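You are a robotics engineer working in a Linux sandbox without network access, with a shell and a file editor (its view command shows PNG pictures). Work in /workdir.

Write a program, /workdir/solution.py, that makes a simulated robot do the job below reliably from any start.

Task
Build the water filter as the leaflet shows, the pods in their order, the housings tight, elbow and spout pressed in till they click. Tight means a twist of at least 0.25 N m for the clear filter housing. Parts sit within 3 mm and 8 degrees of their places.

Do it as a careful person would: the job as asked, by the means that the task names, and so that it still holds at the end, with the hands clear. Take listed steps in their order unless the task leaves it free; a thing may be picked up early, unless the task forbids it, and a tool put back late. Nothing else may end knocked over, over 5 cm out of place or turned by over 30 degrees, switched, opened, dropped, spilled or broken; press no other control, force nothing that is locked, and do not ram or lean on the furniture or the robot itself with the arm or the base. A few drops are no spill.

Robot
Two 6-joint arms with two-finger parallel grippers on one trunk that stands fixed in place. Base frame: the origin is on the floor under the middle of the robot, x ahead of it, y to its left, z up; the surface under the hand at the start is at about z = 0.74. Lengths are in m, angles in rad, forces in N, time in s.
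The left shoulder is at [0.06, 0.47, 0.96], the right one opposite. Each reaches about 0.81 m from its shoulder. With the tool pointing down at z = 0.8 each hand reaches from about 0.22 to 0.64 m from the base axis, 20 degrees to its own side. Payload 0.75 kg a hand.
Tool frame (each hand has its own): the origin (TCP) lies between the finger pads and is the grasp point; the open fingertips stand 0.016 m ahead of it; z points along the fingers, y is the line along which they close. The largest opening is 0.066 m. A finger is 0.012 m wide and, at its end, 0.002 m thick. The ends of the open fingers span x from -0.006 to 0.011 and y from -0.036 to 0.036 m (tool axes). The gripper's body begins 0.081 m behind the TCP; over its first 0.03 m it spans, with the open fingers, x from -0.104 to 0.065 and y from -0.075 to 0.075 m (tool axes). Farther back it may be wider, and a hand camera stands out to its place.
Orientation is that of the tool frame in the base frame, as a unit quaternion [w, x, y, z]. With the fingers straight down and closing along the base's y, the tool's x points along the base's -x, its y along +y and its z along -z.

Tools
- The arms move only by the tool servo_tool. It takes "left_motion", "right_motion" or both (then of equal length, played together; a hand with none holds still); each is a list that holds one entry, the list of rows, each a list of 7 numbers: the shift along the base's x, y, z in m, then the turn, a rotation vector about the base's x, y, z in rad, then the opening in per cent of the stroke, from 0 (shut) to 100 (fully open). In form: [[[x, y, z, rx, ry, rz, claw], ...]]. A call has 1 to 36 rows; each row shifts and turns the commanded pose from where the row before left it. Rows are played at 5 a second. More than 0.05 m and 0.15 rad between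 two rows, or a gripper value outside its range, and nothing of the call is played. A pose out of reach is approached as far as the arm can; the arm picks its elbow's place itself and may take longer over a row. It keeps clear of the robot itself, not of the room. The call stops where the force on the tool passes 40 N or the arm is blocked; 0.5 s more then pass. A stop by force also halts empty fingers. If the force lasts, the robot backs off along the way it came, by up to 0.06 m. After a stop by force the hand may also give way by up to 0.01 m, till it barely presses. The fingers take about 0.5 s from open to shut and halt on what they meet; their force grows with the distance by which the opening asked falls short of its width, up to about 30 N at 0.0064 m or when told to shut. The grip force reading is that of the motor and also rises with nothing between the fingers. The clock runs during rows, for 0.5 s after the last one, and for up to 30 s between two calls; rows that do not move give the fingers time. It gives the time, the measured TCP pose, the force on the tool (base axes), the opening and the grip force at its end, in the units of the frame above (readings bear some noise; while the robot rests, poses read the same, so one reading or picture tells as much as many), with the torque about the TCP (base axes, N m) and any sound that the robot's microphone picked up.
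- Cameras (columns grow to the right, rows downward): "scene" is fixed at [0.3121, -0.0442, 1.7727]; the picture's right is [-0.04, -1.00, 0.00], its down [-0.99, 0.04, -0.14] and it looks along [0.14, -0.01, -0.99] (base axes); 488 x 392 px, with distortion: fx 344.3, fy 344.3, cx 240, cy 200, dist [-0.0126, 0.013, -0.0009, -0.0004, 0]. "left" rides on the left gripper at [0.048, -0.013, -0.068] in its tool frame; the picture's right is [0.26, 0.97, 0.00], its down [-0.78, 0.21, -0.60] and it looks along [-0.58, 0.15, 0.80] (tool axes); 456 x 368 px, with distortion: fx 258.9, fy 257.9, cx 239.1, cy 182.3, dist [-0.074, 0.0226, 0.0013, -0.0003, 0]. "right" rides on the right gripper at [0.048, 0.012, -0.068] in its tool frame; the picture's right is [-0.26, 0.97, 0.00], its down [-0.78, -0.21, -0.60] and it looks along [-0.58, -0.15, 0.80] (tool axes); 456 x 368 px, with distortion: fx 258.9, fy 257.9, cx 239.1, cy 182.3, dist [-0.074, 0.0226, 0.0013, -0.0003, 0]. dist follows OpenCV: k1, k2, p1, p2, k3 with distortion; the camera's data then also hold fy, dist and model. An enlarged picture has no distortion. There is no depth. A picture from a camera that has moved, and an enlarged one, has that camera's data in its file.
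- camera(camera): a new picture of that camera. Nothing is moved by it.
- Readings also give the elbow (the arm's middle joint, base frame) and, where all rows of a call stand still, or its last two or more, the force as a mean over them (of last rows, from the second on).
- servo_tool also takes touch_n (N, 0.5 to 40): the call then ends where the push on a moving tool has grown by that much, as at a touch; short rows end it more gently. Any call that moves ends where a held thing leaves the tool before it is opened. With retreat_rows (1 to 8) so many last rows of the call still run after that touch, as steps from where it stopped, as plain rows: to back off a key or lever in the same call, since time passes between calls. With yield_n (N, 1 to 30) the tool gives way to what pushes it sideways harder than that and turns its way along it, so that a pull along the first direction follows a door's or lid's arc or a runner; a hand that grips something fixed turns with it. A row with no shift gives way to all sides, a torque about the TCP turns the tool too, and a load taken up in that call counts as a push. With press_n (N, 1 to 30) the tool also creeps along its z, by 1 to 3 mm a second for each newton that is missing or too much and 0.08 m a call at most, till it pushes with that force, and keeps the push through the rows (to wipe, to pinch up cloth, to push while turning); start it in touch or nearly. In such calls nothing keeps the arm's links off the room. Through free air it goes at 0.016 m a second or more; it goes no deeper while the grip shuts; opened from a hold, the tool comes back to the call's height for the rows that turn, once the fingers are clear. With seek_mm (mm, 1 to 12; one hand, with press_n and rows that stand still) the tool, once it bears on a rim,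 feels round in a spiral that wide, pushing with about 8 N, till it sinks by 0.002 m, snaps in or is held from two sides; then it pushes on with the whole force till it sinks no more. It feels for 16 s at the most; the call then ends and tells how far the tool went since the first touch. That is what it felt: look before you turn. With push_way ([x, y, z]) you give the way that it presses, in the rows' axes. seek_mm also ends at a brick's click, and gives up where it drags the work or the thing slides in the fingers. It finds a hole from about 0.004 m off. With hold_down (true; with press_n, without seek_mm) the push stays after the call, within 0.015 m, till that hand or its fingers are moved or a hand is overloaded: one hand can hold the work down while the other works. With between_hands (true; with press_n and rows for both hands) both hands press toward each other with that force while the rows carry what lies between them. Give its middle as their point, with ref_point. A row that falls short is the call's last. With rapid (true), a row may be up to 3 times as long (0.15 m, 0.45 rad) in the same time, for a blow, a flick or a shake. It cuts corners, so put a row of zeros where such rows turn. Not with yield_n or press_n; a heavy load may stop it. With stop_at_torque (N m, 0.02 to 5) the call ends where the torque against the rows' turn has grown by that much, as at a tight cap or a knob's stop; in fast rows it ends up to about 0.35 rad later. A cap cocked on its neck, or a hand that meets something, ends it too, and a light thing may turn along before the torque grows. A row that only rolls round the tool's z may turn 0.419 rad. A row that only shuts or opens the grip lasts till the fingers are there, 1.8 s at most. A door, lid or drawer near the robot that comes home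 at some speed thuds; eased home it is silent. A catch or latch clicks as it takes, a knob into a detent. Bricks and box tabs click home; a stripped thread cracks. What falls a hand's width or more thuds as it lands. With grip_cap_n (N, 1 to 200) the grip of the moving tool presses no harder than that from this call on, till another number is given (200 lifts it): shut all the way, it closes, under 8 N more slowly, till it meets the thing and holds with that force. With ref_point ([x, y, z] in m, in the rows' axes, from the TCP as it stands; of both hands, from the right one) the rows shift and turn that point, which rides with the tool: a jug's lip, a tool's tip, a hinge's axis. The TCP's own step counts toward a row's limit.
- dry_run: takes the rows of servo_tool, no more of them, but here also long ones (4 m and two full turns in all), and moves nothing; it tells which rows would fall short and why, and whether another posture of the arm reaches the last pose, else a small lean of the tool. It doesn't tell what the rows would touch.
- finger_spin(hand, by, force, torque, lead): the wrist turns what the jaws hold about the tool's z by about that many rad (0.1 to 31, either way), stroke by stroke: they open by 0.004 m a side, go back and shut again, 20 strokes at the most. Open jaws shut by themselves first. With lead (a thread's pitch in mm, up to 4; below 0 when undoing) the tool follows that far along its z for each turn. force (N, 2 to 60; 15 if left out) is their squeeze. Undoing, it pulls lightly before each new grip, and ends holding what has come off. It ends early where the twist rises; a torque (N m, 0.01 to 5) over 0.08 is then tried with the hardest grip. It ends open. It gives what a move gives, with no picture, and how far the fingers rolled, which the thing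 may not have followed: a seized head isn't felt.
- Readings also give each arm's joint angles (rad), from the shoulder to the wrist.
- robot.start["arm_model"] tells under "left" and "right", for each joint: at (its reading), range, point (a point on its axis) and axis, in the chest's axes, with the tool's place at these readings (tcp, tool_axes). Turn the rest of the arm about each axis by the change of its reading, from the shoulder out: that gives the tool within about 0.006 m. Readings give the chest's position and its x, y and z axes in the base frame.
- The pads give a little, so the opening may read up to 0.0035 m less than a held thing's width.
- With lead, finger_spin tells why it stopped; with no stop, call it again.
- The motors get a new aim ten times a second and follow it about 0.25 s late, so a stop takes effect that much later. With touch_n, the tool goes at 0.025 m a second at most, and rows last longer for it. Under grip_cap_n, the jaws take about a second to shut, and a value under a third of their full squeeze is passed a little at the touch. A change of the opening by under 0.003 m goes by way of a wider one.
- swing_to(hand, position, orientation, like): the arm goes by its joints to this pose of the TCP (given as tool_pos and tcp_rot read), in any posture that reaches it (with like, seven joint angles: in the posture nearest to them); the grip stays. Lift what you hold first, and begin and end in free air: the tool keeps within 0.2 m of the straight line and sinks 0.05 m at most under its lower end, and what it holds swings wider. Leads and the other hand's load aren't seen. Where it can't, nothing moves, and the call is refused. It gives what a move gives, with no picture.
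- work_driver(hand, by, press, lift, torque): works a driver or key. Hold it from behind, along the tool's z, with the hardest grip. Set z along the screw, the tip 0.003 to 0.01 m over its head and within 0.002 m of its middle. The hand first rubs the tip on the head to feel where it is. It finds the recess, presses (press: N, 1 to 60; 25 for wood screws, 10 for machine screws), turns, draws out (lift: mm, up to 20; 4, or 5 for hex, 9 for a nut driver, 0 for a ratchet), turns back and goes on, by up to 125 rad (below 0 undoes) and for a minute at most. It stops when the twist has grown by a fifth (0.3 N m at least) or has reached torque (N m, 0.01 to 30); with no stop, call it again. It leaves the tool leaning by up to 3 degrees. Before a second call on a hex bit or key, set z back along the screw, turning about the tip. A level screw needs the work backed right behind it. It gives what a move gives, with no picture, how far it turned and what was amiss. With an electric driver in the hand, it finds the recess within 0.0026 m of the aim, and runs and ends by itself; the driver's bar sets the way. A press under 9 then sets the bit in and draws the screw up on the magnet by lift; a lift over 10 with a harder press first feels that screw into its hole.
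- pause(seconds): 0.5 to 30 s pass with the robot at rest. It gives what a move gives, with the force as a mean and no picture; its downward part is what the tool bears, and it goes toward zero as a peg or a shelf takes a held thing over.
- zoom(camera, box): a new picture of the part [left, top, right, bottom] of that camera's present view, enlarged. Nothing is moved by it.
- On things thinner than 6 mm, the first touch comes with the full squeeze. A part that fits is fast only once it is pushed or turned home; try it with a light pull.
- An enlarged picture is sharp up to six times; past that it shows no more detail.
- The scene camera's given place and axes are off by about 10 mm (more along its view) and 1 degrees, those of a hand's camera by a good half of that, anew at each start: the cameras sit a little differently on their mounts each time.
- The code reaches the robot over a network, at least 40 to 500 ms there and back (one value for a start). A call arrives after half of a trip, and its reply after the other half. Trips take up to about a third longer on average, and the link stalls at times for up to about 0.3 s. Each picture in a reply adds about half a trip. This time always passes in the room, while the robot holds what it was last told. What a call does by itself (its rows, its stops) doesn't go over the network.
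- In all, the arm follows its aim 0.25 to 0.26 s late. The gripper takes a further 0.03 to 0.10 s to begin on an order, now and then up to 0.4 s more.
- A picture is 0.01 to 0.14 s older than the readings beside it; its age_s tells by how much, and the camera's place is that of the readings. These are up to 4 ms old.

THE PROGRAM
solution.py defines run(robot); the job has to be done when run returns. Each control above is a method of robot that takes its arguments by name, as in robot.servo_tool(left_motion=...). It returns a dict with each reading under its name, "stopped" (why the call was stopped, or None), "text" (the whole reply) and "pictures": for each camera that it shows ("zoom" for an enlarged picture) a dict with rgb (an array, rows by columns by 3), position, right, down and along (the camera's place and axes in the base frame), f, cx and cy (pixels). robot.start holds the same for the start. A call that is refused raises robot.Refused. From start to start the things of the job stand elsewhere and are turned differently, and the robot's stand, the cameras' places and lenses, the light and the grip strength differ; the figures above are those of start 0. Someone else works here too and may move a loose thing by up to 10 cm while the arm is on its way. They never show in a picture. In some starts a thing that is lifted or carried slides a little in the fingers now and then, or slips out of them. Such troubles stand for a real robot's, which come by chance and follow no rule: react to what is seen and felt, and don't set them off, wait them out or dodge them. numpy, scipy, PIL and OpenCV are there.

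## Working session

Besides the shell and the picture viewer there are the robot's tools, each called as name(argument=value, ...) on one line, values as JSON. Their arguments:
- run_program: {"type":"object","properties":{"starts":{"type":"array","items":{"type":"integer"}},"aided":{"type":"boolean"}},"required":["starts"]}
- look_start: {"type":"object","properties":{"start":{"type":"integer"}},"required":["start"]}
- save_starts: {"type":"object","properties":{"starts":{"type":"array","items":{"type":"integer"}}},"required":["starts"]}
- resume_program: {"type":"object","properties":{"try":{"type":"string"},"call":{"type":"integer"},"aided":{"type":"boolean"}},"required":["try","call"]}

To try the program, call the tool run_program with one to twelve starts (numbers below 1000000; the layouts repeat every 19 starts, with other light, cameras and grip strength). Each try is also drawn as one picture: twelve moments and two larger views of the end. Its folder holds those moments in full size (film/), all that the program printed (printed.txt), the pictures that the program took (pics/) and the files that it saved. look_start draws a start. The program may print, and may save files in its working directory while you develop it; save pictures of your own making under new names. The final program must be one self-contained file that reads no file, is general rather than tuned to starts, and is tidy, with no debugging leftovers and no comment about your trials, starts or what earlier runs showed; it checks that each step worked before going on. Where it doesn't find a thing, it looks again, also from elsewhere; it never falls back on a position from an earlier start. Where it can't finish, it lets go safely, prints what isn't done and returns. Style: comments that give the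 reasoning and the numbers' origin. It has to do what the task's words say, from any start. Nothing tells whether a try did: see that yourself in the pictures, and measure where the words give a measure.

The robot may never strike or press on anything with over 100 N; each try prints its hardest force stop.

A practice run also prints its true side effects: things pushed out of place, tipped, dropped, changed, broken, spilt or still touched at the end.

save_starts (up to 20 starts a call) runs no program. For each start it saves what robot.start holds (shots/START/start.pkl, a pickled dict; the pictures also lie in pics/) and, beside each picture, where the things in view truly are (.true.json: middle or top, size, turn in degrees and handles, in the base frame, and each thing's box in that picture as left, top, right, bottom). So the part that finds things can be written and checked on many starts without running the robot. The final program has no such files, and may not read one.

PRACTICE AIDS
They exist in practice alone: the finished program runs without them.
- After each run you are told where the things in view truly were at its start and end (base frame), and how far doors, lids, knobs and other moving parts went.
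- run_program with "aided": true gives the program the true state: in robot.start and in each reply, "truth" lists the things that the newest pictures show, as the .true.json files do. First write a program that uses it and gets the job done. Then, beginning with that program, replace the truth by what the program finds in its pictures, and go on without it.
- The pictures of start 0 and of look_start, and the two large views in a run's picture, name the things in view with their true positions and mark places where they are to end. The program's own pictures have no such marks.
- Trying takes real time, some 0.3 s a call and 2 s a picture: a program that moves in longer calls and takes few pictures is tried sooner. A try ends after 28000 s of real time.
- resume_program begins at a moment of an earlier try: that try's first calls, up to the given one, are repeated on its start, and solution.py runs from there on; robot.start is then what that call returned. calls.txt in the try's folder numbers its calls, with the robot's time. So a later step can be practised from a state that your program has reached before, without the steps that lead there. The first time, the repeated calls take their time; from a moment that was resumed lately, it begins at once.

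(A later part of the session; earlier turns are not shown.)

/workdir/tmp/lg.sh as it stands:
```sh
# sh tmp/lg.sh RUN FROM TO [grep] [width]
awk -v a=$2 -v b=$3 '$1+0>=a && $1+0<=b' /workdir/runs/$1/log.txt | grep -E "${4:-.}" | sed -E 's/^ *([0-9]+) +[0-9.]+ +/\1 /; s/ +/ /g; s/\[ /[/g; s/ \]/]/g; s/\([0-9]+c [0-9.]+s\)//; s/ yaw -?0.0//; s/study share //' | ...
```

```bash
cd /workdir && cat parts/40_arm.py parts/45_cameras.py; cat tmp/reg.py; cat exp/dev.py
```

```text
# ---------------------------------------------------------------- arms
# Link lengths and joint ranges are those of robot.start["arm_model"], cut down to elbow up
# and wrist bent down; the shoulder sags a little past its range. The joints turn about
# z, y, y, z, y, z, and with all at zero the arm points straight up.
UPPER_ARM = np.array([0.05955, 0.0, 0.3])
FOREARM, HAND = 0.3, 0.1998
JOINT_LOW = np.array([-3.054, -1.815, 0.3, -3.054, 0.07, -3.054])
JOINT_HIGH = np.array([3.054, 1.24, 3.106, 3.054, 2.199, 3.054])
# How far a joint trails its command because of friction, and how far the shoulder
# and the elbow droop per metre of overhang (rad; command minus reading in free air).
FRICTION = np.array([4, 14, 9, 3, 3, 4]) * 1e-3
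DROOP = np.array([0, 36, 22, 0, 0, 0]) * 1e-3
STIFFNESS = np.array([100, 210, 300, 78, 80, 40])    # N m for each radian that a joint is kept from its aim
STROKE = 0.066
LINK = Shape("link", [drum(40, -30, 320)], 0.04)


class Stopped(Setback):
    """The robot ended a move early."""


class Arm:
    """One arm: its geometry, the errors of its readings, and moves that allow for friction.

    Joint vectors are always in terms of the readings; poses are true ones.
    """

    def __init__(self, robot, side, sounds):
        self.robot, self.side, self.sounds = robot, side, sounds
        self.sign = 1 if side == "left" else -1
        self.palm = PALMS[side == "right"]
        self.shoulder = np.array([0.06, 0.47 * self.sign, 0.96])
        self.mirror = np.array([-1, 1, 1, -1, 1, -1]) if side == "left" else np.ones(6)
        self.base_error, self.joint_error = np.zeros(3), np.zeros(6)
        self.take_readings(robot.start)
        self.aim = self.q.copy()      # what the motors were last told
        self.goal = self.q.copy()     # where that was meant to bring the joints
        self.drag = np.zeros(6)       # the way each joint last moved, -1 to 1
        self.trim = np.zeros(6)       # learnt remainder between aim and goal
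        self.opening = STROKE
        self.adrift = True            # rows are relative, so after a stop the aim is known only roughly

    def take_readings(self, reply):
        def get(name):
            return np.array(reply[f"{self.side}_{name}"], float)
        # Angles come rounded to 1 mrad, the tool's place to 0.1 mm: merge the two.
        q = np.delete(get("joint angles"), 2) * self.mirror
        told = pose(Rotation.from_quat(np.roll(get("tcp_rot"), -1)).as_matrix(), get("tool_pos"))
        weight = np.repeat([5.0, 0.6], 3)
        J = self.jacobian(q) * weight[:, None]
        miss = step_between(self.links(q)[2], told) * weight
        self.q = q + np.linalg.solve(J.T @ J + np.eye(6), J.T @ miss)
        self.width, self.reply = float(get("grip_width")), reply
        self.sounds += re.findall("snap|click|pop", "".join(re.findall("heard:.*", reply.get("text", ""))))

    def links(self, q):
        """Elbow, wrist and tool pose of a faultless arm."""
        q = np.moveaxis(np.asarray(q, float), -1, 0)
        elbow = shift(self.shoulder) @ turn(Z, q[0]) @ turn(Y, q[1]) @ shift(UPPER_ARM)
        wrist = elbow @ turn(Y, q[2]) @ shift(FOREARM * Z)
        tool = wrist @ turn(Z, q[3]) @ turn(Y, q[4]) @ turn(Z, q[5]) @ shift(HAND * Z)
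        return elbow[..., :3, 3], wrist[..., :3, 3], tool

    def jacobian(self, q):
        return step_between(self.links(q)[2], self.links(q + 1e-5 * np.eye(6))[2]).T / 1e-5

    def tool(self, q=None):
        return shift(self.base_error) @ self.links((self.q if q is None else q) + self.joint_error)[2]

    def joints(self, T):
        """The readings at which the tool is at T, elbow up and wrist bent down; NaN out of reach."""
        x, y, z = np.moveaxis(T[..., :3, 3] - HAND * T[..., :3, 2] - self.shoulder - self.base_error, -1, 0)
        upper, kink = norm(UPPER_ARM), np.arctan2(UPPER_ARM[0], UPPER_ARM[2])
        cosine = (x * x + y * y + z * z - upper ** 2 - FOREARM ** 2) / (2 * upper * FOREARM)
        bend = np.arccos(np.clip(cosine, -1, 1))
        q1, q3 = np.arctan2(y, x), bend + kink
        q2 = (np.arctan2(np.hypot(x, y), z) - kink
              - np.arctan2(FOREARM * np.sin(bend), upper + FOREARM * np.cos(bend)))
        M = inv(turn(Z, q1) @ turn(Y, q2 + q3)) @ T
        q4, q6 = np.arctan2(M[..., 1, 2], M[..., 0, 2]), np.arctan2(M[..., 2, 1], -M[..., 2, 0])
        q = np.stack([q1, q2, q3, q4, np.arccos(np.clip(M[..., 2, 2], -1, 1)), q6], -1)
        return np.where((np.abs(cosine) < 1)[..., None], wrap(q - self.joint_error), np.nan)

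    def follow(self, poses):
        """The joint path through the poses."""
        path = self.joints(np.asarray(poses))
        if not np.all((path > JOINT_LOW) & (path < JOINT_HIGH)) or np.abs(np.diff(path, axis=0)).max(initial=0) > 1:
            raise Setback("out of reach")
        return path

    def bodies(self):
        """The fingers, the palm and the two long links as they stand."""
        elbow, wrist, tool = self.links(self.q + self.joint_error)
        things = [Thing(finger, tool @ shift(side * self.width / 2 * Y)) for finger, side in zip(FINGERS, (1, -1))]
        things += [Thing(self.palm, tool), *(Thing(LINK, along(end - elbow, elbow)) for end in (wrist, self.shoulder))]
        return [Thing(thing.shape, shift(self.base_error) @ thing.T) for thing in things]

    def send(self, aims, **options):
        """Plays joint aims as rows."""
        poses = self.links(np.vstack([self.aim, aims]))[2]
        rows = []
        for step in step_between(poses[:-1], poses[1:]):
            parts = int(max(norm(step[:3]) / 0.049, norm(step[3:]) / 0.148)) + 1
            rows += [[*(step / parts).tolist(), float(100 * self.opening / STROKE)]] * parts
        for first in range(0, len(rows), 36):
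            motion = {f"{self.side}_motion": [rows[first:first + 36]]}
            self.take_readings(self.robot.servo_tool(**motion, **options))
            if self.reply["stopped"]:
                break
        self.aim = aims[-1]
        if self.reply["stopped"] or np.abs(self.q - self.aim).max() > 0.25:
            self.aim, self.goal, self.adrift = self.lead(self.q), self.q, True     # the robot holds it where it is
            raise Stopped(f"the {self.side} arm stopped: {self.reply['stopped'] or 'it fell short'}")

    def lead(self, q):
        """The aim that brings the joints to q."""
        elbow, _, tool = self.links(q)
        centre = apply(tool, -0.1 * Z)
        overhang = np.array([0, norm((centre - self.shoulder)[:2]), norm((centre - elbow)[:2]), 0, 0, 0])
        return q - DROOP * overhang + FRICTION * self.drag + self.trim

    def play(self, path, **options):
        aims = []
        for q in path:
            self.drag = np.clip(self.drag + (q - self.goal) / 1.5e-3, -1, 1)
            self.goal = q
            aims.append(self.lead(q))
        self.send(np.array(aims), **options)

    def swing(self, q):
        """Goes to q by an absolute order, which makes the aim known again."""
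        self.drag, self.trim = np.clip(self.drag + (q - self.q) / 0.02, -1, 1), np.zeros(6)
        aim = self.lead(q)
        T = self.links(aim)[2]
        try:
            self.take_readings(self.robot.swing_to(
                hand=self.side, position=T[:3, 3].tolist(), like=np.insert(aim * self.mirror, 2, 0).tolist(),
                orientation=np.roll(Rotation.from_matrix(T[:3, :3]).as_quat(), 1).tolist()))
        except self.robot.Refused as refusal:
            raise Setback(f"swing refused: {refusal}")
        self.aim, self.goal, self.adrift = aim, q, False

    def line(self, T, speed):
        """The joint path that takes the tool straight to T at about that speed (m/s)."""
        start = self.tool(self.goal)
        step = step_between(start, T)
        rows = int(max(norm(step[:3]), 0.12 * norm(step[3:])) * 5 / speed) + 2
        return self.follow(nudged(start, np.outer(eased(rows), step)))

    def tour(self, stops):
        """The joint path that goes straight in joint space from stop to stop, as fast as rows may."""
        legs = []
        for a, b in zip([self.goal, *stops], stops):
            poses = self.tool(np.linspace(a, b, 5))
            steps = step_between(poses[:-1], poses[1:])
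            rows = 1.6 * max(norm(steps[:, :3]).sum() / 0.049, norm(steps[:, 3:]).sum() / 0.148, norm(b - a) / 0.3)
            legs.append(a + np.outer(eased(int(rows) + 2), b - a))
        return np.vstack(legs)

    def slide(self, T, speed=0.06, **options):
        self.play(self.line(T, speed), **options)

    def settle(self, T, onward=None, within=1.0 * MM, tries=5):
        """Brings the tool to T in free air, ready to go on to another pose, or else straight down.

        Friction is repeatable only if every joint arrives from a known side, so each
        try backs off by a few millimetres, comes again and learns what is left over.
        """
        path = self.line(T, 0.1)
        step = np.r_[-Z, 0, 0, 0] if onward is None else step_between(T, onward)
        q, way = path[-1], unit(step[:3])
        rates = np.linalg.lstsq(self.jacobian(q), step, rcond=1e-3)[0]
        run_up = np.where(rates < 0, -1, 1) * np.array([4, 7, 6, 8, 8, 12]) * 1e-3
        path = path - np.outer(eased(len(path)), run_up)
        for done in range(tries):
            self.play([*path, *(q - np.outer([1, 0.7, 0.35, 0, 0], run_up))])
            miss = step_between(self.tool(), T)
            if norm(miss[:3] - 0.7 * (miss[:3] @ way) * way) < within and norm(miss[3:]) < 0.025:
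                break
            self.learn(1 / (1 + done))
            path = [q - run_up]
        self.learn()

    def learn(self, share=1.0):
        """Takes the gap between goal and readings as part of the lead; for free air only."""
        gap = share * (self.goal - self.q)
        self.goal = self.goal - gap
        if self.adrift:     # then it is the aim that is not where it was thought to be
            self.aim = self.aim - gap
        else:
            self.trim = self.trim + gap

    def grip(self, opening, **options):
        self.opening = float(np.clip(opening, 0, STROKE))
        self.send(np.array([self.aim] * 2), **options)


def eased(rows):
    """Fractions of a move, row by row, that start and end gently."""
    t = np.arange(1, rows + 1) / rows
    return t - 0.6 * np.sin(2 * np.pi * t) / (2 * np.pi)
# ---------------------------------------------------------------- cameras

class Camera:
    """The scene camera, or with an arm the one on its gripper."""

    def __init__(self, robot, name, arm=None):
        self.robot, self.name, self.arm = robot, name, arm
        self.whole = robot.start["pictures"][name]
        self.white = whitest([self.whole])
        self.mount = inv(arm.links(arm.q)[2]) @ told_pose(self.whole) if arm else told_pose(self.whole)

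    def pose(self):
        return self.arm.tool() @ self.mount if self.arm else self.mount

    def snap(self):
        return self.robot.camera(camera=self.name)["pictures"][self.name]

    def enlarge(self, points, tiles=1):
        """Enlarged pictures, tiles by tiles of them, that together show the points."""
        whole, p = self.whole, apply(inv(self.pose()), points)
        pixels = whole["f"] * p[:, :2] / np.maximum(p[:, 2:], 0.01) + [whole["cx"], whole["cy"]]
        frame = np.array(np.shape(whole["rgb"])[1::-1])
        low = np.clip(pixels.min(0), 0, frame * 5 / 6)      # past six times there is no more detail
        high = np.clip(pixels.max(0), low + frame / 6, frame)
        size = (high - low + 6 * (tiles - 1)) / tiles
        corners = low + (size - 6) * grid(range(tiles), range(tiles))
        return [self.robot.zoom(camera=self.name, box=[int(v) for v in (*corner, *(corner + size))])["pictures"]["zoom"]
                for corner in corners]

    def calibrate(self, shots, landmarks, others):
        """Finds the errors of the arm's readings from pictures of known things.

        shots holds (joint readings, picture, what blocked the view). The errors are a
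        shift of the arm's base, an offset of each joint and the camera's seat on the gripper.
        """
        arm, told = self.arm, self.mount
        self.white = whitest([picture for _, picture, _ in shots])
        views = [View([picture], None, self.white, blockers) for _, picture, blockers in shots]
        readings = np.array([q for q, _, _ in shots])
        likely = np.array([15, 15, 20, 25, 6, 6, 40, 40, 40, 5, 5, 5, 7, 7, 7]) * 1e-3

        def poses(errors):
            arm.base_error, arm.joint_error, seat = np.split(errors * likely, [3, 9])
            self.mount = told @ nudged(np.eye(4), seat)
            return arm.tool(readings) @ self.mount

        def misfit(errors):
            return np.r_[errors, (weights @ step_between(seen, poses(errors))[..., None]).ravel()]
        errors = np.zeros(15)
        for shifts, turns in ((0.01, 0.045), (0.003, 0.01), (0.002, 0.005)):
            freedoms, weights = [], []
            for view, T in zip(views, poses(errors)):
                view.T = T
                freedoms.append(Freedom(view, shifts, turns))
                if turns > 0.005:
                    fit(freedoms[-1:], landmarks, [view], others)
            if turns <= 0.005:
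                fit(freedoms + [flat(thing, 2 * MM, 0.005) for thing in landmarks[1:]], landmarks, views, others, roam=False)
            for freedom in freedoms:
                # Play in the joints leaves about 0.5 mm and 1.5 mrad that no offset explains.
                doubt = np.linalg.inv(freedom.knowledge) * np.outer(freedom.spread, freedom.spread)
                weights.append(np.linalg.inv(np.linalg.cholesky(doubt + np.diag(np.repeat([0.5e-3, 1.5e-3], 3) ** 2))))
            seen, weights = np.array([view.T for view in views]), np.array(weights)
            solution = least_squares(misfit, errors, loss="soft_l1", f_scale=2)
            errors = solution.x
        return np.median(np.abs(solution.fun[15:]))
"""regression of study_site: python tmp/reg.py RUN..."""
exec(open('/workdir/tmp/dl.py').read())
for run in sys.argv[1:]:
    L=open(f'runs/{run}/log.txt').read().splitlines();n=0;ds=[];t0=time.time()
    for i,l in enumerate(L):
        m=re.search(r'^ *(\d+).*study_site.*share \[(.*?)\] \| (.*?) d\[(.*?)\].*tilt (\S+).*mouth \[(.*?)\]',l)
        if not m:continue
        c=int(m[1]);old=np.array(m[6].split(),float)
        if not('entered' in L[i+1] or c%7==0 or norm(np.array(m[4].split(),float))>2.5 or 'FAILED' in l):continue
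        s,name,a,views=recall(f'runs/{run}/v/{c:04d}.pkl');e=''
        try:s.study_site(*a)
        except Setback as x:e='FAIL'
        new=(s.part.T-_D.cur.mouth())[:3,3]*1e3;ds.append(norm(new-old))
        if ds[-1]>1.5 or e:print(run[9:],c,m[3],'E'*('entered' in L[i+1]),m[2],old,m[5],'->',np.round(_D.shares,2).tolist(),new,'%.1f'%(s.part.tilt/DEG),e,flush=True)
    print(run,len(ds),'median %.2f, %.1f s each'%(np.median(ds),(time.time()-t0)/len(ds)),flush=True)
# ================================================================ DEV HARNESS
import io as _io, pickle as _pk, os as _os, time as _time, traceback as _tb, json as _json, resource as _res
np.set_printoptions(precision=1, suppress=True, linewidth=200)
cv2.setNumThreads(1)
exec(open('/workdir/exp/draw.py').read())
_CFG = _json.load(open('/workdir/tmp/cfg.json'))
class _D: calls = 0; t = 0; n = 0; depth = 0; truth = {}; job = None; log = None; robot = None; t0 = _time.time(); mock = False; cur = None; inside = 0; views = []
def _log(*a):
    _D.log.write('%4d %6.1f ' % (_D.calls, _D.t) + ' ' * _D.depth + ' '.join(str(x) for x in a) + '\n'); _D.log.flush()
_print = print
def print(*a, **k):
    _log('PRINT', *a)
    if not str(a[0]).startswith('setback') or _D.mock: _print(*a, **k)
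class _Robot:
    def __init__(s, r): s._r = r; s.start = r.start; s.Refused = r.Refused
    def __getattr__(s, name):
        f = getattr(s._r, name)
        def g(**k):
            _D.calls += 1
            if _time.time() - _D.t0 > 60 * _CFG.get('minutes', 1e5) or _os.path.exists('halt'): _log('HALT'); raise _Enough
            r = f(**k); _D.t = r.get('time_s', _D.t)
            if r.get('truth'): _D.truth[k.get('camera')] = (_D.calls, r['truth'])
            if r.get('stopped'): _log('STOP', name, r['stopped'], '|', r['text'][:260].replace('\n', ' '))
            if 'heard' in r.get('text', ''): _log('HEARD', r['text'].partition('heard')[2][:60].replace('\n', ' '))
            return r
        return g
def _names():
    N = {}
    for k, v in globals().items():
        if isinstance(v, Shape) or (isinstance(v, type) and v.__module__ == Shape.__module__): N[k] = v
        elif k in ('PODS', 'CARTRIDGES', 'FINGERS', 'PALMS'): N.update({f'{k}{i}': x for i, x in enumerate(v)})
    N['robot'] = _D.robot; N['PALM'] = copy(PALMS[0])
    return N
def _save(obj, path): open(path, 'wb').write(_dumps(obj))
def _load(path): return _loads(open(path, 'rb').read())
def _dumps(obj):
    ids = {id(v): k for k, v in _names().items()}
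    class P(_pk.Pickler):
        def persistent_id(s, o):
            if isinstance(o, View): return ('view', [dict(p, rgb=cv2.imencode('.jpg', np.asarray(p['rgb'], np.uint8), [1, 97, cv2.IMWRITE_JPEG_SAMPLING_FACTOR, cv2.IMWRITE_JPEG_SAMPLING_FACTOR_444])[1]) for p in o.pictures], o.T, o.white, o.blockers)
            return ids.get(id(o))
    f = _io.BytesIO(); P(f).dump(obj); return f.getvalue()
def _loads(data):
    N = _names(); seen = {}
    class U(_pk.Unpickler):
        def persistent_load(s, k):
            if isinstance(k, tuple):
                key = k[1][0]['rgb'].tobytes()
                if key not in seen: seen[key] = View([dict(p, rgb=cv2.imdecode(p['rgb'], 1)) for p in k[1]], *k[2:])
                return seen[key]
            return N[k]
    return U(_io.BytesIO(data)).load()
Arm.palm = property(lambda s: PALMS[s.side == 'right'], lambda s, v: None)
_vi = View.__init__
def _vinit(s, pictures, T, white, blockers): _vi(s, pictures, T, white, blockers); s.white = white
View.__init__ = _vinit
def _fmt(x):
    if isinstance(x, Thing): return '%s@%s t%.0f' % (x.shape.name, (x.middle * 1e3).round(), angle_between(x.T[:3, 2], Z) / DEG)
    if isinstance(x, Move):
        if x is NO_MOVE: return 'NO_MOVE'
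        o = '%s c%.1f' % (x.sites[0].hand.arm.side, x.cost)
        for s, k in list(zip(x.sites, x.choices))[::max(1, len(x.sites) - 1)]:
            T = s.stops(k)[0]; o += ' [%s c%.1f hd%.0f tl%.0f q%s]' % (_fmt(s.part), s.cost[k], np.arctan2(T[1, 2], T[0, 2]) / DEG, np.arccos(-T[2, 2]) / DEG, s.hand.arm.joints(T))
        return o
    if isinstance(x, (Seat, str, bool, np.bool_)): return str(x)
    if isinstance(x, (float, np.floating)): return '%.3f' % x
    if isinstance(x, tuple): return ' '.join(_fmt(y) for y in x)
    if isinstance(x, Hand): return x.arm.side[0].upper()
    return ''
def _trace(cls, name, after=None, enter=True):
    f = getattr(cls, name, None)
    if f is None: return
    def g(*a, **k):
        if enter: _log(name, _fmt(a))
        _D.depth += 1; t = _time.process_time(); c = _D.calls
        try: r = f(*a, **k)
        finally: _D.depth -= 1
        if after: _log(name, '->', after(r, *a, **k), '(%dc %.1fs)' % (_D.calls - c, _time.process_time() - t))
        return r
    g.__name__ = name; setattr(cls, name, g)
def _true(part):
    """error against the truth, in the plate's frame"""
    W = _D.job.world; L = [t for c, T in sorted(_D.truth.values(), key=lambda x: -x[0]) if c > _D.calls - 2 for t in T]
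    for t in L:
        if 'manifold' in t['name'] or 'base' in t['name']: _D.plate = t
    L = [t for t in L if all(w in t['name'] for w in part.shape.name.split())]
    if not L: return ''
    G = shift(np.round((W.plate.T[:3, 3] - [.548, -.03, 0]) / .05) * .05 * [1, 1, 0] + [.54807, -.0301, .7817]) @ inv(W.plate.T)
    m = apply(G, part.middle); t = min(L, key=lambda t: norm(m - t['centre']))
    return 'TRUE err %s tilt %s' % ((m - t['centre']) * 1e3, t['tilt'])
def _picture(views, things, tag, about, plate=False, suffix=''):
    if _D.mock: return
    W = _D.job.world; ims = []; others = W.things()
    if plate: base, others = W.assembly(); things = things + [base]
    for v in views:
        near = norm(v.T[:3, 3] - about) < .25
        ims.append(draw(v, things, others, scale=400 / (v.high - v.low)[1], text=tag) if near else draw(v, things, others, scale=400, about=about, size=.18, text=tag))
    cv2.imwrite('v/%04d%s.jpg' % (_D.calls, suffix), np.hstack([i[:399] for i in ims]))
def _vs(t): return ' | vs mouth %s foot %s yaw %.1f' % ((t.T - _D.cur.mouth())[:3, 3] * 1e3, (t.T - _D.cur.foot())[:3, 3] * 1e3, _D.cur.yaw(t.T) / DEG) if _D.cur else ''
_fit, _best_fit = fit, best_fit
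def fit(*a, **k): _D.shares = _fit(*a, **k); return _D.shares
def best_fit(*a, **k): _D.shares = [_best_fit(*a, **k)]; return _D.shares[0]
def _watch(cls, name):
    f = getattr(cls, name)
    def g(s, *a):
        W = getattr(s, 'world', s); outer = not _D.inside; _D.inside += 1
        t = a[0] if isinstance(a[0], Thing) else s.part; T0 = t and (s.arm.tool() @ s.hold if name.startswith('study') else t.T); p0 = W.plate.T; r = 'FAILED'; _D.shares = [0]
        if outer:
            _D.views = [(v, v.T) for v in a if isinstance(v, View)]
            if _CFG.get('keep') and not _D.mock:
                lv, W.last_view = W.last_view, None; state = _dumps((s, name, [x for x in a if not isinstance(x, View)], _D.cur)); W.last_view = lv
        try: r = f(s, *a); return r
        finally:
            _D.inside -= 1; views = [v for v, _ in _D.views]; plate = name in ('inspect', 'study_site')
            o = '%s share %s' % ('' if r is None else r, np.array2string(np.array(_D.shares), precision=2))
            if t: o += ' | %s d%s r%.1f tilt %.1f' % (t.shape.name, (t.anchor - apply(T0, t.shape.anchor)) * 1e3, angle_between(T0[:3, 2], t.T[:3, 2]) / DEG, t.tilt / DEG)
            if name == 'study_site' and len(views) > 1: o += ' | plate %s cam %s' % (step_between(p0, W.plate.T)[[0, 1, 2, 5]] * 1e3, (apply(views[1].T @ inv(_D.views[1][1]), p0[:3, 3]) - p0[:3, 3]) * 1e3)
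            if plate and t: o += _vs(t)
            if outer or not r: _log(name, o, _true(t) if t else '')
            if outer and views:
                _picture(views, [t] if t else [], '%d %s %s' % (_D.calls, name, t.shape.name if t else ''), t.anchor if t else a[0], plate)
                if _CFG.get('keep') and not _D.mock:
                    for v, T in _D.views: v.T = T
                    _save((state, views), 'v/%04d.pkl' % _D.calls)
    setattr(cls, name, g)
for _c, _n in ((Hand, 'sees'), (Hand, 'study_load'), (Hand, 'study_site'), (World, 'inspect')): _watch(_c, _n)
def _F(arm): return np.array(arm.reply[arm.side + '_ft_force'], float)
def _off(arm, T): d = step_between(T, arm.tool()); return 'off %s %.1fdeg' % (d[:3] * 1e3, norm(d[3:]) / DEG)
for _n in ('pick', 'insert', 'release', 'set_down', 'screw', 'calibrate', 'reach_for', 'rake'): _trace(Hand, _n)
for _n in ('relay', 'fill', 'snap_in', 'screw_on', 'straighten'): _trace(Job, _n)
_trace(World, 'lose'); _trace(Job, 'raking', lambda r, *a: _fmt(r), False)
_trace(Job, 'access', lambda r, s, p, **k: _fmt(p) + ' %s %.1f' % (list(k), r), False); _trace(Job, 'plan', lambda r, *a, **k: _fmt(r), False); _trace(Job, 'stroke', lambda r, *a, **k: _fmt(r), False)
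_trace(Arm, 'settle', lambda r, s, T, *a, **k: _off(s, T) + ' trim %s' % (s.trim * 1e3).round(), False)
_trace(Arm, 'grip', lambda r, s, *a, **k: 'w %.1f' % (s.width * 1e3), False)
_trace(Hand, 'advance', lambda r, s, T, *a, **k: _off(s.arm, T) + ' F %s' % _F(s.arm), False)
_trace(Hand, 'travel', lambda r, s, q: _off(s.arm, s.arm.tool(q)) + ' q %s' % q, False)
_trace(Hand, 'twist', lambda r, s, a, *b, **k: '%.0f ' % (a / DEG) + _off(s.arm, s.arm.tool(s.arm.goal)) + ' Mz %.2f F %s' % (s.arm.reply[s.arm.side + '_wrist_torque'][2], _F(s.arm)), False)
_trace(Hand, 'hook', lambda r, s, *a: _off(s.arm, s.arm.tool(s.arm.goal)) + ' F %s' % _F(s.arm), False); _trace(Job, 'look_round')
_trace(Hand, 'entered', lambda r, *a: r, False); _trace(Hand, 'press', lambda r, s: s.arm.sounds)
_trace(Camera, 'calibrate', lambda r, s, *a: '%.2f %s %s' % (r, s.arm.base_error * 1e3, s.arm.joint_error * 1e3), False)
_view = World.view
def _vw(s, camera, *a, **k):
    v = _view(s, camera, *a, **k)
    if camera is s.camera: _D.scene = v
    _D.views = _D.views[-3:] + [(v, v.T)]
    return v
World.view = _vw
def _sv(r, W, *a, **k):
    if not _D.mock: cv2.imwrite('v/s%04d.jpg' % _D.calls, draw(_D.scene, W.things(), scale=760, about=W.board.T[:3, 3] + .05 * X, size=.8, text=_os.path.basename(_os.getcwd()) + ' %d' % _D.calls))
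    return 'missing %s weak %s' % ([k.name for k in W.missing], [(t.shape.name, round(float(x), 2)) for t, x in W.seen.items() if x < .5 and t in W.things() and not getattr(t, 'done', 0)])
_trace(World, 'survey', _sv, False)
_find = World.find_missing
def _fm(s, views):
    if not _D.mock: _save((s, views), 'v/search%04d.pkl' % _D.calls)
    n = len(s.parts); _find(s, views); _log('search', [_fmt(p) for p in s.parts[n:]])
World.find_missing = _fm
_ins = Hand.insert
def _insert(s, seat, yaw): _D.cur = seat; return _ins(s, seat, yaw)
Hand.insert = _insert
class _Enough(BaseException): pass
_GHOST = Shape('ghost', [drum(29, -6, 107, shows=None, opaque=False)])
_persist = Job.persist
def _ps(s, step, *a, **k):
    _D.n += 1
    if _D.n <= getattr(s, '_skip', 0) - (_D.mock and s._skip == 4): return
    _D.cur = a[0] if a and isinstance(a[0], Seat) else None
    if step.__name__ == 'straighten':
        _D.cur = top = a[0][-2]
        if not a[0][-1].part: return
        if _CFG.get('shear') and len(a[0]) > 2:
            h = top.home; top.home = h @ turn(Z, _D.calls) @ shift(4 * MM * X) @ turn(Z, -_D.calls); top.column[0].home, h0 = top.home @ inv(h) @ top.column[0].home, top.column[0].home
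            _persist(s, step, *a); top.home, top.column[0].home = h, h0
            for o in a[0]: o.part.T = o.foot()
    if 'only' in _CFG and (step.__name__ == 'fetch_early' or _D.cur and not re.search(_CFG['only'], str(_D.cur))):
        if _D.cur and _D.cur.kind is HOUSING: s.world.fixtures.append(Thing(_GHOST, _D.cur.foot()))
        return
    if _D.n > 4 and step.__name__ != 'free_hands':
        a0 = a[0] if a else ''
        try: s.free_hands()
        except Setback as e: _log('setback before checkpoint', e)
        if not _D.mock and (step.__name__ == 'fill' or not getattr(_D, 'first', 0)):
            _D.first = 1; _D.robot.pause(seconds=.5); s._skip = _D.n - 1; _save(s, 'ck_%04d.pkl' % _D.calls); _log('CHECKPOINT', step.__name__, a0, 'real %.0fs cpu %.0fs mem %dMB' % (_time.time() - _D.t0, _time.process_time(), _res.getrusage(0).ru_maxrss / 1024))
        if _CFG.get('until') and _CFG['until'] in f'{step.__name__} {a0}' or _os.path.exists('/workdir/tmp/halt'): raise _Enough
    if 'tries' in _CFG: k['tries'] = _CFG['tries']
    return _persist(s, step, *a, **k)
Job.persist = _ps
_Job, _run = Job, run
_ji = Job.__init__
def _jinit(s, robot):
    if _D.resume: s.__dict__.update(_load(_D.resume).__dict__)
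    else: _ji(s, robot)
    _D.job = s
Job.__init__ = _jinit
def run(robot):
    _os.makedirs('v', exist_ok=True); _D.log = open('log.txt', 'w'); _D.robot = _Robot(robot); _D.resume = None
    if robot.start.get('time_s', 0) > 1:
        _D.resume = _CFG['resume']; _D.calls = int(_D.resume[-8:-4])
    try: _run(_D.robot)
    except _Enough: pass
    except Exception: _log(_tb.format_exc()); _print('CRASH', _tb.format_exc().splitlines()[-1])
    _log('END', sum(bool(s.part) for s in _D.job.seats), 'seats; real %.0fs cpu %.0fs' % (_time.time() - _D.t0, _time.process_time()))
_route = route
def route(arm, q, obstacles, load):
    try: return _route(arm, q, obstacles, load)
    except Setback:
        stops = [arm.goal, raised(arm, arm.goal, 1.0), raised(arm, q, 1.0), q]
        for n, (a, b) in enumerate(zip(stops, stops[1:])):
            path = np.linspace(a, b, 20); P = np.concatenate([arm_points(arm, path, max(arm.opening, arm.width)), apply(arm.tool(path), load)], 1); m = P.shape[1]
            _log('ROUTE leg', n, a, arm.tool(a)[:3, 3] * 1e3, [(t.shape.name, round(d.min() * 1e3), int(i[d.argmin()] // m), (apply(inv(arm.tool(a)), P[0, i[d.argmin()] % m]) * 1e3).round().tolist()) for t, i, d in nearby(P.reshape(-1, 3), obstacles, .01) if d.min() < .004])
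        raise
```

```bash
cd /workdir && cat parts/60_planning.py; cat tmp/rs.py tmp/dl.py; cat build.py; cat tmp/sm.py
```

```text
# ---------------------------------------------------------------- planning
# Plans keep clear of the joints' ends, of a straight elbow and of a straight wrist.
EASY_LOW = np.array([-2.0, -1.2, 0.45, -2.85, 0.17, -2.85])
EASY_HIGH = np.array([2.0, 1.212, 2.8, 2.85, 2.08, 2.85])
PAD = 3 * MM * X     # the fingertips' middle is this far off the tool's axis
PADS = PAD + 10 * MM * Z


class Grasps:
    """Ways to hold a part, as tool poses in its frame. Runs of `alike` differ only by a turn about its axis.

    A grasp never turns out quite as planned, so one that has been made may use up the plan's reserves.
    """

    def __init__(self, kind, poses, widths, costs, made=False):
        self.poses, self.widths, self.costs = poses, widths, costs
        self.leeway = (6 if made else 0.3) * MM     # how much sooner than the part the fingertips may touch down
        self.flattest = (82 if made else 70.5) * DEG
        self.low, self.high = np.array([EASY_LOW, EASY_HIGH]) + 0.6 * made * np.array(
            [JOINT_LOW - EASY_LOW, JOINT_HIGH - EASY_HIGH])
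        self.alike = 1 if kind.pointed else 36
        self.openings = np.minimum(widths + 0.018, STROKE)
        # How far back the hand must be for its fingertips to clear the part by 2 cm.
        x, _, z = np.moveaxis(apply(inv(poses), kind.surface[::3]), -1, 0)
        self.backs = np.maximum(0.036 - np.where(np.abs(x) < 0.025, z, 0).min(1), 0.04)


def crowding(distance, margin):
    """What it costs to come that near to something: little beyond the margin, ever more within it."""
    room = np.maximum(distance, -MM) - margin
    return np.where(distance > 0, 2.5 * np.exp(-room / (4 * MM)) + (np.minimum(room, 0) / (1.2 * MM)) ** 2, np.inf)


@cache
def all_grasps(kind):
    poses, widths, costs = [], [], []
    for grip in kind.grips:
        for pitch in grip.pitches:
            ring = (shift(MM * (grip.height * Z + grip.aside * X)) @ leaning(np.array(grip.bearings) * DEG, pitch * DEG)
                    @ shift(-PAD - MM * (grip.edgeward * X + grip.ahead * Z)))
            for run in np.split(ring, len(ring) if kind.pointed else 1):
                fingers, palm = (gaps(apply(run[0], points), [Thing(kind, np.eye(4))], 0.03).min()
                                 for points in (finger_points((grip.width + 2) * MM)[0], PALMS[0].surface))
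                if fingers > 0 and palm > 4 * MM:
                    poses += list(run)
                    widths += [grip.width * MM] * len(run)
                    costs += [grip.cost + crowding(palm, 6 * MM)] * len(run)
    return Grasps(kind, np.array(poses), np.array(widths), np.array(costs))


def present_grasps(kind, hold, width):
    """The one grasp that a hand has, with all the turns about the part's axis that change nothing."""
    turns = turn(Z, np.arange(1 if kind.pointed else 36) * 10 * DEG)
    return Grasps(kind, turns @ inv(hold), np.full(len(turns), width), np.zeros(len(turns)), made=True)


def finger_points(openings):
    return np.concatenate([finger.surface + side * np.reshape(openings, (-1, 1, 1)) / 2 * Y
                           for finger, side in zip(FINGERS, (1, -1))], 1)


def arm_points(arm, q, openings):
    """For each posture, points on the fingers, the palm and the underside of the forearm."""
    elbow, wrist, tool = arm.links(q + arm.joint_error)
    forearm = np.linspace(wrist, elbow, 12, axis=1)[:, :8, None] + 0.035 * unit(spokes(1, 1)[::2] - Z)
    return arm.base_error + np.concatenate(
        [apply(tool, finger_points(openings)), apply(tool, arm.palm.surface), forearm.reshape(len(q), -1, 3)], 1)


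def drawn_back(tool, distance):
    """The tool moved back along its fingers; a flat hand also rises, clear of the table and of a straight wrist."""
    pitch = np.arctan2(-tool[..., 2, 0], -tool[..., 2, 2])
    return tool @ turn(Y, 0.4 * (pitch - np.clip(pitch, -35 * DEG, 35 * DEG))) @ shift(-np.multiply.outer(distance, Z))


def headroom(part, obstacles):
    """How far the part has to be lifted to come free."""
    surface = apply(part.T, part.shape.surface)
    return next((lift for lift in np.arange(0.025, 0.14, 0.005)
                 if gaps(surface + lift * Z, obstacles, 0.02).min() > 0.015), 0.04)


class Site:
    """A pose at which a hand is to take up or set down a part, with the cost of each grasp there.

    The open hand comes and goes along its fingers; the loaded one straight up or down, by rise.
    """

    def __init__(self, hand, part, grasps, obstacles, extra=0.0, rise=None):
        self.hand, self.part, self.grasps, self.obstacles = hand, part, grasps, obstacles
        self.rise = headroom(part, obstacles) if rise is None else rise
        self.cost, self.checked = np.full(len(grasps.poses), np.inf, np.float32), np.zeros(len(grasps.poses), bool)
        index = np.flatnonzero(grasps.poses[:, :3, 2] @ part.T[2, :3] < -np.cos(grasps.flattest))
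        for stops in (1, 3):
            tools = self.stops(index)[:stops]
            q = hand.arm.joints(tools)
            easy = np.all((q > grasps.low) & (q < grasps.high) & (np.abs(q - q[0]) < 1), (0, 2))
            index, q, tool = index[easy], q[:, easy], tools[0, easy]
        self.cost[index] = (
            extra + grasps.costs[index]
            + ((np.arccos(np.minimum(-tool[:, 2, 2], 1)) - 28 * DEG) / (28 * DEG)) ** 2
            + 3 * np.clip(tool[:, 2, 0] + 0.3, 0, 1)     # the camera sees best from below the fingers
            + 2 * np.abs(tool[:, 2, 1])                  # fingers side by side disturb a part least
            # The arm follows its orders badly when stretched out or with a straight wrist.
            + 40 * np.clip(1 - q[..., 2].min(0), 0, 1) ** 3 + 40 * np.clip(0.6 - q[..., 4].min(0), 0, 1) ** 3
            + 600 * np.clip(q[0, :, 1] - 1.12, 0, 1) ** 2 + 0.15 * (q[0, :, 3] ** 2 + q[0, :, 5] ** 2)
            # What has gone wrong is better tried from another side.
            + sum(3 * np.exp(-np.sum(((tool - T)[:, :3] / (0.6, 0.6, 0.6, 0.03)) ** 2, (1, 2))) for T in hand.mishaps))

    def stops(self, index):
        """The tool's poses: at the part, drawn back, and lifted."""
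        at = self.part.T @ self.grasps.poses[index]
        return np.stack([at, drawn_back(at, self.grasps.backs[index]), shift(self.rise * Z) @ at])

    def check(self, index):
        """Adds to these grasps' costs for each thing that the arm comes near."""
        arm, (at, back, lifted) = self.hand.arm, self.stops(index)
        q = arm.joints(np.concatenate([at, (at + back) / 2, back, (at + lifted) / 2, lifted]))
        points = arm_points(arm, q, np.tile(self.grasps.openings[index], 5)).reshape(5, len(index), -1, 3)
        points = np.concatenate([points, points[2::2] + 0.025 * Z, points[2:3] + 0.05 * Z])    # and on, upward
        # The fingertips may all but touch; the farther back, the more room is asked.
        margin = np.minimum(0.06 * (0.016 - apply(inv(at[0]), points[0, 0])[:, 2]), 6 * MM)
        leeway = np.where(margin < 1.5 * MM, self.grasps.leeway, 0)
        for _, near, distance in nearby(points.reshape(-1, 3), self.obstacles, 0.018):
            cost, (_, grasp, point) = np.zeros(len(index)), np.unravel_index(near, points.shape[:3])
            np.maximum.at(cost, grasp, crowding(distance + leeway[point], margin[point]))
            self.cost[index] += cost
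        self.checked[index] = True


Move = namedtuple("Move", "cost sites choices")
NO_MOVE = Move(np.inf, (), ())


def best_move(sites, limit=np.inf, rigid=False):
    """The cheapest grasp that serves at all the sites; unless rigid, a round part may end turned any way.

    Looking for collisions is the dear part, so it is done only for the grasps that are in the lead.
    """
    alike = 1 if rigid else sites[0].grasps.alike
    while True:
        tables = [site.cost.reshape(-1, alike) for site in sites]
        total = sum(table.min(1) for table in tables)
        row = total.argmin()
        if total[row] >= limit:
            return NO_MOVE
        choices = [row * alike + table[row].argmin() for table in tables]
        if all(site.checked[k] for site, k in zip(sites, choices)):
            return Move(total[row], sites, choices)
        for site, table, k in zip(sites, tables, choices):
            if not site.checked[k]:
                open_ = np.flatnonzero(~site.checked & np.isfinite(site.cost + np.repeat(total, alike)))
                promise = site.cost[open_] + total[open_ // alike] - table.min(1)[open_ // alike]
                site.check(open_[np.argsort(promise)[:24]])


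def best_site(sites):
    """The best of several ways to set down what a hand holds."""
    best = NO_MOVE
    for site in sorted(sites, key=lambda site: site.cost.min()):
        best = min(best, best_move([site], best.cost), key=lambda move: move.cost)
    return best


def best_chain(layers):
    """The first of the cheapest moves that take a part to one place of each layer in turn, with the cost of all.

    A place is a pair of sites, one for each hand.
    """
    alike = layers[0][0][0].grasps.alike
    while all(layers):
        tables = [np.array([[site.cost for site in place] for place in layer]).reshape(len(layer), 2, -1, alike).min(3)
                  for layer in layers]
        arriving = [tables[-1]]     # by place, hand and grasp: the cost of setting it down there and of all that follows
        for table in tables[-2::-1]:
            onward = (table + arriving[0].min(0)).min((1, 2))
            arriving.insert(0, table + onward[:, None, None])
        if onward.min() == np.inf:
            break
        here, moves = onward.argmin(), []
        for k in range(len(layers) - 1):
            there, hand, _ = np.unravel_index((tables[k][here] + arriving[k + 1]).argmin(), tables[k + 1].shape)
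            moves.append(best_move([layers[k][here][hand], layers[k + 1][there][hand]]))
            here = there
        cost = sum(move.cost for move in moves)
        if cost < onward.min() + 1.5 * len(moves) - 1:
            return moves[0]._replace(cost=cost)
    return NO_MOVE


def raised(arm, q, height):
    """The posture with the tool lifted to that height, and drawn in as far as the arm's reach demands."""
    T = arm.tool(q)
    T[2, 3] = max(T[2, 3], height)
    for posture in arm.joints(shift(np.outer(np.arange(0, 0.12, 0.01), unit((arm.shoulder - T[:3, 3]) * (1 - Z)))) @ T):
        if np.all((posture > EASY_LOW - 0.1) & (posture < EASY_HIGH + 0.06) & (np.abs(posture - q) < 1.5)):
            return posture
    return q - (T[2, 3] - arm.tool(q)[2, 3]) / norm(T[:2, 3] - arm.shoulder[:2]) * np.eye(6)[1]


def route(arm, q, obstacles, load):
    """Stops on a way to q that clears the obstacles: up, across and down, no higher than need be."""
    ways, ends = [], arm.tool(np.array([arm.goal, q]))[:, :3, 3]
    for height in (0, 0.86, 0.9, 0.94, 0.98, 1.02, 1.07):
        stops = [raised(arm, arm.goal, height), raised(arm, q, height), q]
        stops = [stop for stop, other in zip(stops, (arm.goal, q)) if norm(stop - other) > 0.02] + [q]
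        path = np.vstack([np.linspace(a, b, int(norm(b - a) / 0.045) + 2) for a, b in zip([arm.goal, *stops], stops)])
        tools = arm.tool(path)
        points = np.concatenate([arm_points(arm, path, max(arm.opening, arm.width)), apply(tools, load)], 1)
        room = gaps(points.reshape(-1, 3), obstacles, 0.025).reshape(len(path), -1).min(1)
        # On the way 25 mm are wanted; near its ends, no more than can be had there.
        wanted = np.minimum((room[[0, -1], None] + 0.25 * norm(tools[:, :3, 3] - ends[:, None])).min(0), 0.025)
        ways.append((np.max(wanted - room), room.min() - min(room[0], room[-1], 3 * MM), stops))
        if ways[-1][0] < 4 * MM:
            break
    _, worst, stops = min(ways, key=lambda way: way[0])
    if worst < -2 * MM:
        raise Setback("no free way")
    return stops
"""replay saved studies: python tmp/rs.py RUN [calls..] -> tmp/v/NNNN.jpg"""
exec(open('/workdir/tmp/dl.py').read())
run_=sys.argv[1];fs=sorted(glob.glob(f'/workdir/runs/{run_}/v/[012]*.pkl')) if len(sys.argv)<3 else [f'/workdir/runs/{run_}/v/{int(c):04d}.pkl' for c in sys.argv[2:]]
os.makedirs('tmp/v',exist_ok=True);os.chdir('tmp');_D.mock=False;_D.log=sys.stdout
for f in fs:
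    _D.calls=int(f[-8:-4]);t=time.process_time();replay(f);_D.t=time.process_time()-t
import sys,os,glob,time
os.environ['OPENBLAS_NUM_THREADS']='1';os.chdir('/workdir');sys.path.insert(0,'tmp')
exec(compile(open('tmp/sol.py').read(),'tmp/sol.py','exec'));exec(compile(open('exp/dev.py').read(),'exp/dev.py','exec'))
from mont import mont
_CFG.clear();_D.mock=True;_D.log=open('/dev/null','w');_D.robot=object();print=_print
def why(J,part,hand,ghosts=()):
    s=Site(hand,part,all_grasps(part.shape),hand.obstacles(part)+list(ghosts));arm=hand.arm
    idx=np.flatnonzero(np.isfinite(s.cost));print(hand.arm.side,len(idx),'reachable, rise',s.rise)
    for k in idx[np.argsort(s.cost[idx])][:400]:
        at,back,lifted=s.stops(k);q=arm.joints(np.stack([at,back,lifted]));P=arm_points(arm,q,s.grasps.openings[k])
        o=[(t.shape.name,round(d.min()*1e3),int(i[d.argmin()]//P.shape[1]),(apply(inv(at),P[0,i[d.argmin()]%P.shape[1]])*1e3).round().astype(int).tolist()) for t,i,d in nearby(P.reshape(-1,3),s.obstacles,.01) if d.min()<.0057]
        print(k,'hd %.0f tl %.0f up %.1f'%(np.arctan2(at[1,2],at[0,2])/DEG,np.arccos(-at[2,2])/DEG,at[2,0]),q[0],o)
def rect(view,T,xs,ys):
    """picture of the plane z=0 of T: rows along xs, columns along ys (mm)"""
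    P=apply(inv(view.T)@T,grid(xs,ys,[0])*MM).reshape(len(xs),len(ys),3);x,y=P[...,0]/P[...,2],P[...,1]/P[...,2];im=np.zeros(x.shape+(3,),np.uint8)
    for p in view.pictures:
        k1,k2,p1,p2,_=p.get('dist',np.zeros(5));r=x*x+y*y;k=1+k1*r+k2*r*r
        m=np.stack([x*k*p['f']+p['cx']-.5,y*k*p.get('fy',p['f'])+p['cy']-.5],-1).astype(np.float32)
        cv2.remap(np.ascontiguousarray(np.asarray(p['rgb'],np.uint8)[...,::-1]),m,None,cv2.INTER_CUBIC,im,cv2.BORDER_TRANSPARENT)
    return im

def recall(f):
    """(object, method name, args, views); also from the old format"""
    x=_load(f)
    if len(x)==2:
        s,name,a,_D.cur=_loads(x[0]);views=x[1]
    else:
        s,views,fr,seat=x;W=getattr(s,'world',s)
        _D.cur=seat and [o for o in leaflet_seats(W.plate) if str(o)==str(seat)][0]
        if seat:_D.cur.column=()
        if isinstance(s,Hand):
            pv=getattr(_D,'prev',None)
            if s.part and pv and pv.part and pv.part.shape is s.part.shape:s.hold=pv.hold
            if s.part:s.spot=apply(inv(s.hold),PADS)*Z-.0085*X*(s.part.shape is ELBOW and s.width>.03)
            _D.prev=s
        if isinstance(s,World):name,a='inspect',[fr]
        elif len(views)>1:name,a='study_site',[_D.cur.mouth()[:3,3]]
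        elif s.part:name,a='study_load',[]
        else:name,a='sees',[fr[0].subject,.03]
    W=getattr(s,'world',s);_D.job=type('J',(),dict(world=W));it=iter(views+views[-1:])
    def vw(*a):v=next(it);_D.views.append((v,v.T));return v
    W.view=vw
    if name=='study_load':a=[s.view()]
    return s,name,a,views
def replay(f):
    s,name,a,views=recall(f)
    try:return getattr(s,name)(*a)
    except Setback as e:print(e)
import sys,glob
src='\n\n'.join(open(f).read().rstrip('\n')+'\n' for f in sorted(glob.glob('/workdir/parts/*.py')))
open('/workdir/tmp/sol.py','w').write(src)
for f in sys.argv[1:]:src+='\n\n'+open(f).read()
compile(src,'solution.py','exec')
open('/workdir/solution.py','w').write(src)
"""python tmp/sm.py RUNPREFIX : compact log summary (troubles only)"""
import sys,glob,re
for f in sorted(glob.glob(f'/workdir/runs/{sys.argv[1]}*/log.txt')):
    o=f.split('/')[-2]+':';L=open(f).read().splitlines();cur='';last=''
    for l,nx in zip(L,L[1:]+['']):
        m=re.match(r'\s*(\d+)\s+\S+\s+(\S+) *(.*)',l)
        if not m:continue
        c,k,r=m.groups();e=''
        if k=='fill':w=r.split();cur=' %s%s:'%(w[0][:3].upper(),w[-1] if 'station' in r else '')
        elif k=='relay':e='(relay %s@%s)'%(r.split('@')[0][:5],c)
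        elif k=='lose' and 'inspect' not in nx:e='<lose %s@%s>'%(r.split('@')[0],c)
        elif k=='inspect' and ('False' in r or 'survey' in nx or 'search' in nx):e='<badseat@%s>'%c
        elif k=='PRINT' and r!=last:e='!!%s %s;'%(c,r.replace('setback: ','').replace('the ','')[:45]);last=r
        elif k=='STOP' and 'torque' not in r.split('|')[0]:e='<STOP@%s %s>'%(c,r.split('|')[0].split('): ')[-1][:28])
        elif k=='HEARD':e='<%s@%s>'%(r[:14].strip(': '),c)
        elif k=='entered' and 'False' in r:e='x'+c
        elif k in('END','Traceback','look_round','HALT'):cur='';e=k+'@'+c+' '+r
        if e:o+=cur+' '+e;cur=''
    print(o)
```

```bash
cd /workdir && echo '{"keep":1,"tries":4,"minutes":130}' > tmp/cfg.json && cat tmp/ed.py tmp/l2.sh tmp/row.py exp/draw.py && sh tmp/l2.sh 030_start45 1130 1300 "study_site\|entered\|HEARD\|inspect\|fill" 230
```

```text
import glob
def sub(n,a,b,cnt=1):
    p=glob.glob(f'/workdir/parts/{n}*.py')[0] if isinstance(n,int) else n;s=open(p).read()
    assert s.count(a)>=1,(p,a[:60]);assert cnt!=1 or s.count(a)==1,('many',p,a[:60]);open(p,'w').write(s.replace(a,b))
def between(n,a,b,new):
    p=glob.glob(f'/workdir/parts/{n}*.py')[0] if isinstance(n,int) else n;s=open(p).read()
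    i=s.index(a);j=s.index(b,i+1) if b else len(s);open(p,'w').write(s[:i]+new+s[j:])
sh tmp/lg.sh $1 $2 $3 "${4:-.}" 300 | sed 's/| plate.*cam/cam/;s/share//;s/trim.*//;s/ q \[.*//;s/study_//;s/| vs //;s/ -> / /;s/  */ /g' | sed '/inspect/s/mouth \[[^]]*\]//;/site/s/ foot \[[^]]*\]//' | cut -c1-${5:-150}
"""python tmp/row.py SCALE RUN:call,call/call,call ... -> tmp/a.png (rows split by /)"""
import sys,cv2,numpy as np,glob
rows=[[]];run=None
for a in sys.argv[2:]:
    if a=='/':rows.append([]);continue
    if ':' in a:run,a=a.split(':')
    for c in a.split(','):
        n=c if c[0]=='s' else c.zfill(4+c.endswith('c'))
        i=cv2.imread(f'/workdir/runs/{run}/v/{n}.jpg');rows[-1].append(cv2.resize(i,(i.shape[1]*399//i.shape[0],399),interpolation=cv2.INTER_AREA))
rows=[np.hstack(r) for r in rows];w=max(r.shape[1] for r in rows);s=float(sys.argv[1])
cv2.imwrite('/workdir/tmp/a.png',cv2.resize(np.vstack([np.pad(r,((0,0),(0,w-r.shape[1]),(0,0))) for r in rows]),None,fx=s,fy=s,interpolation=cv2.INTER_AREA))
def draw(view, things, others=(), scale=1.0, about=None, size=None, text=''):
    lo,hi=view.low,view.high
    if about is not None:
        c=apply(inv(view.T),about);u=c[:2]/c[2]*view.f;w=view.f*size/2/c[2];lo,hi=u-w,u+w;scale=scale/(2*w)
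    W,H=((hi-lo)*scale+.01).astype(int);g=(np.stack(np.meshgrid(np.arange(W),np.arange(H)),-1)/scale+lo)/view.f
    im=np.zeros((H,W,3),np.uint8)
    for p in view.pictures:
        k1,k2,p1,p2,_=p.get('dist',np.zeros(5));x,y=g[...,0],g[...,1];r=x*x+y*y;k=1+k1*r+k2*r*r
        m=np.stack([(x*k+2*p1*x*y+p2*(r+2*x*x))*p['f']+p['cx']-.5,(y*k+p1*(r+2*y*y)+2*p2*x*y)*p.get('fy',p['f'])+p['cy']-.5],-1).astype(np.float32)
        cv2.remap(np.ascontiguousarray(np.asarray(p['rgb'],np.uint8)[...,::-1]),m,None,cv2.INTER_LINEAR,im,cv2.BORDER_TRANSPARENT)
    im=np.clip(im*(235/max(np.quantile(im[::4,::4],.98),80)),0,255).astype(np.uint8)
    for t in things:
        o=Outline(t,view,[*things,*others],300)
        if not len(o.edges):continue
        for u,w in zip((o.project()[0]-lo)*scale,o.match()[0]):
            cv2.circle(im,(int(u[0]*8),int(u[1]*8)),7,(0,255,0) if w>.5 else (0,255,255) if w>.25 else (255,0,255),-1,cv2.LINE_AA,3)
    if view.T[2,1]>0 and view.T[2,3]<1.5:im=im[::-1,::-1].copy()
    cv2.putText(im,text,(3,13),0,.45,(0,0,0),3);cv2.putText(im,text,(3,13),0,.45,(255,255,0),1)
    return im
```

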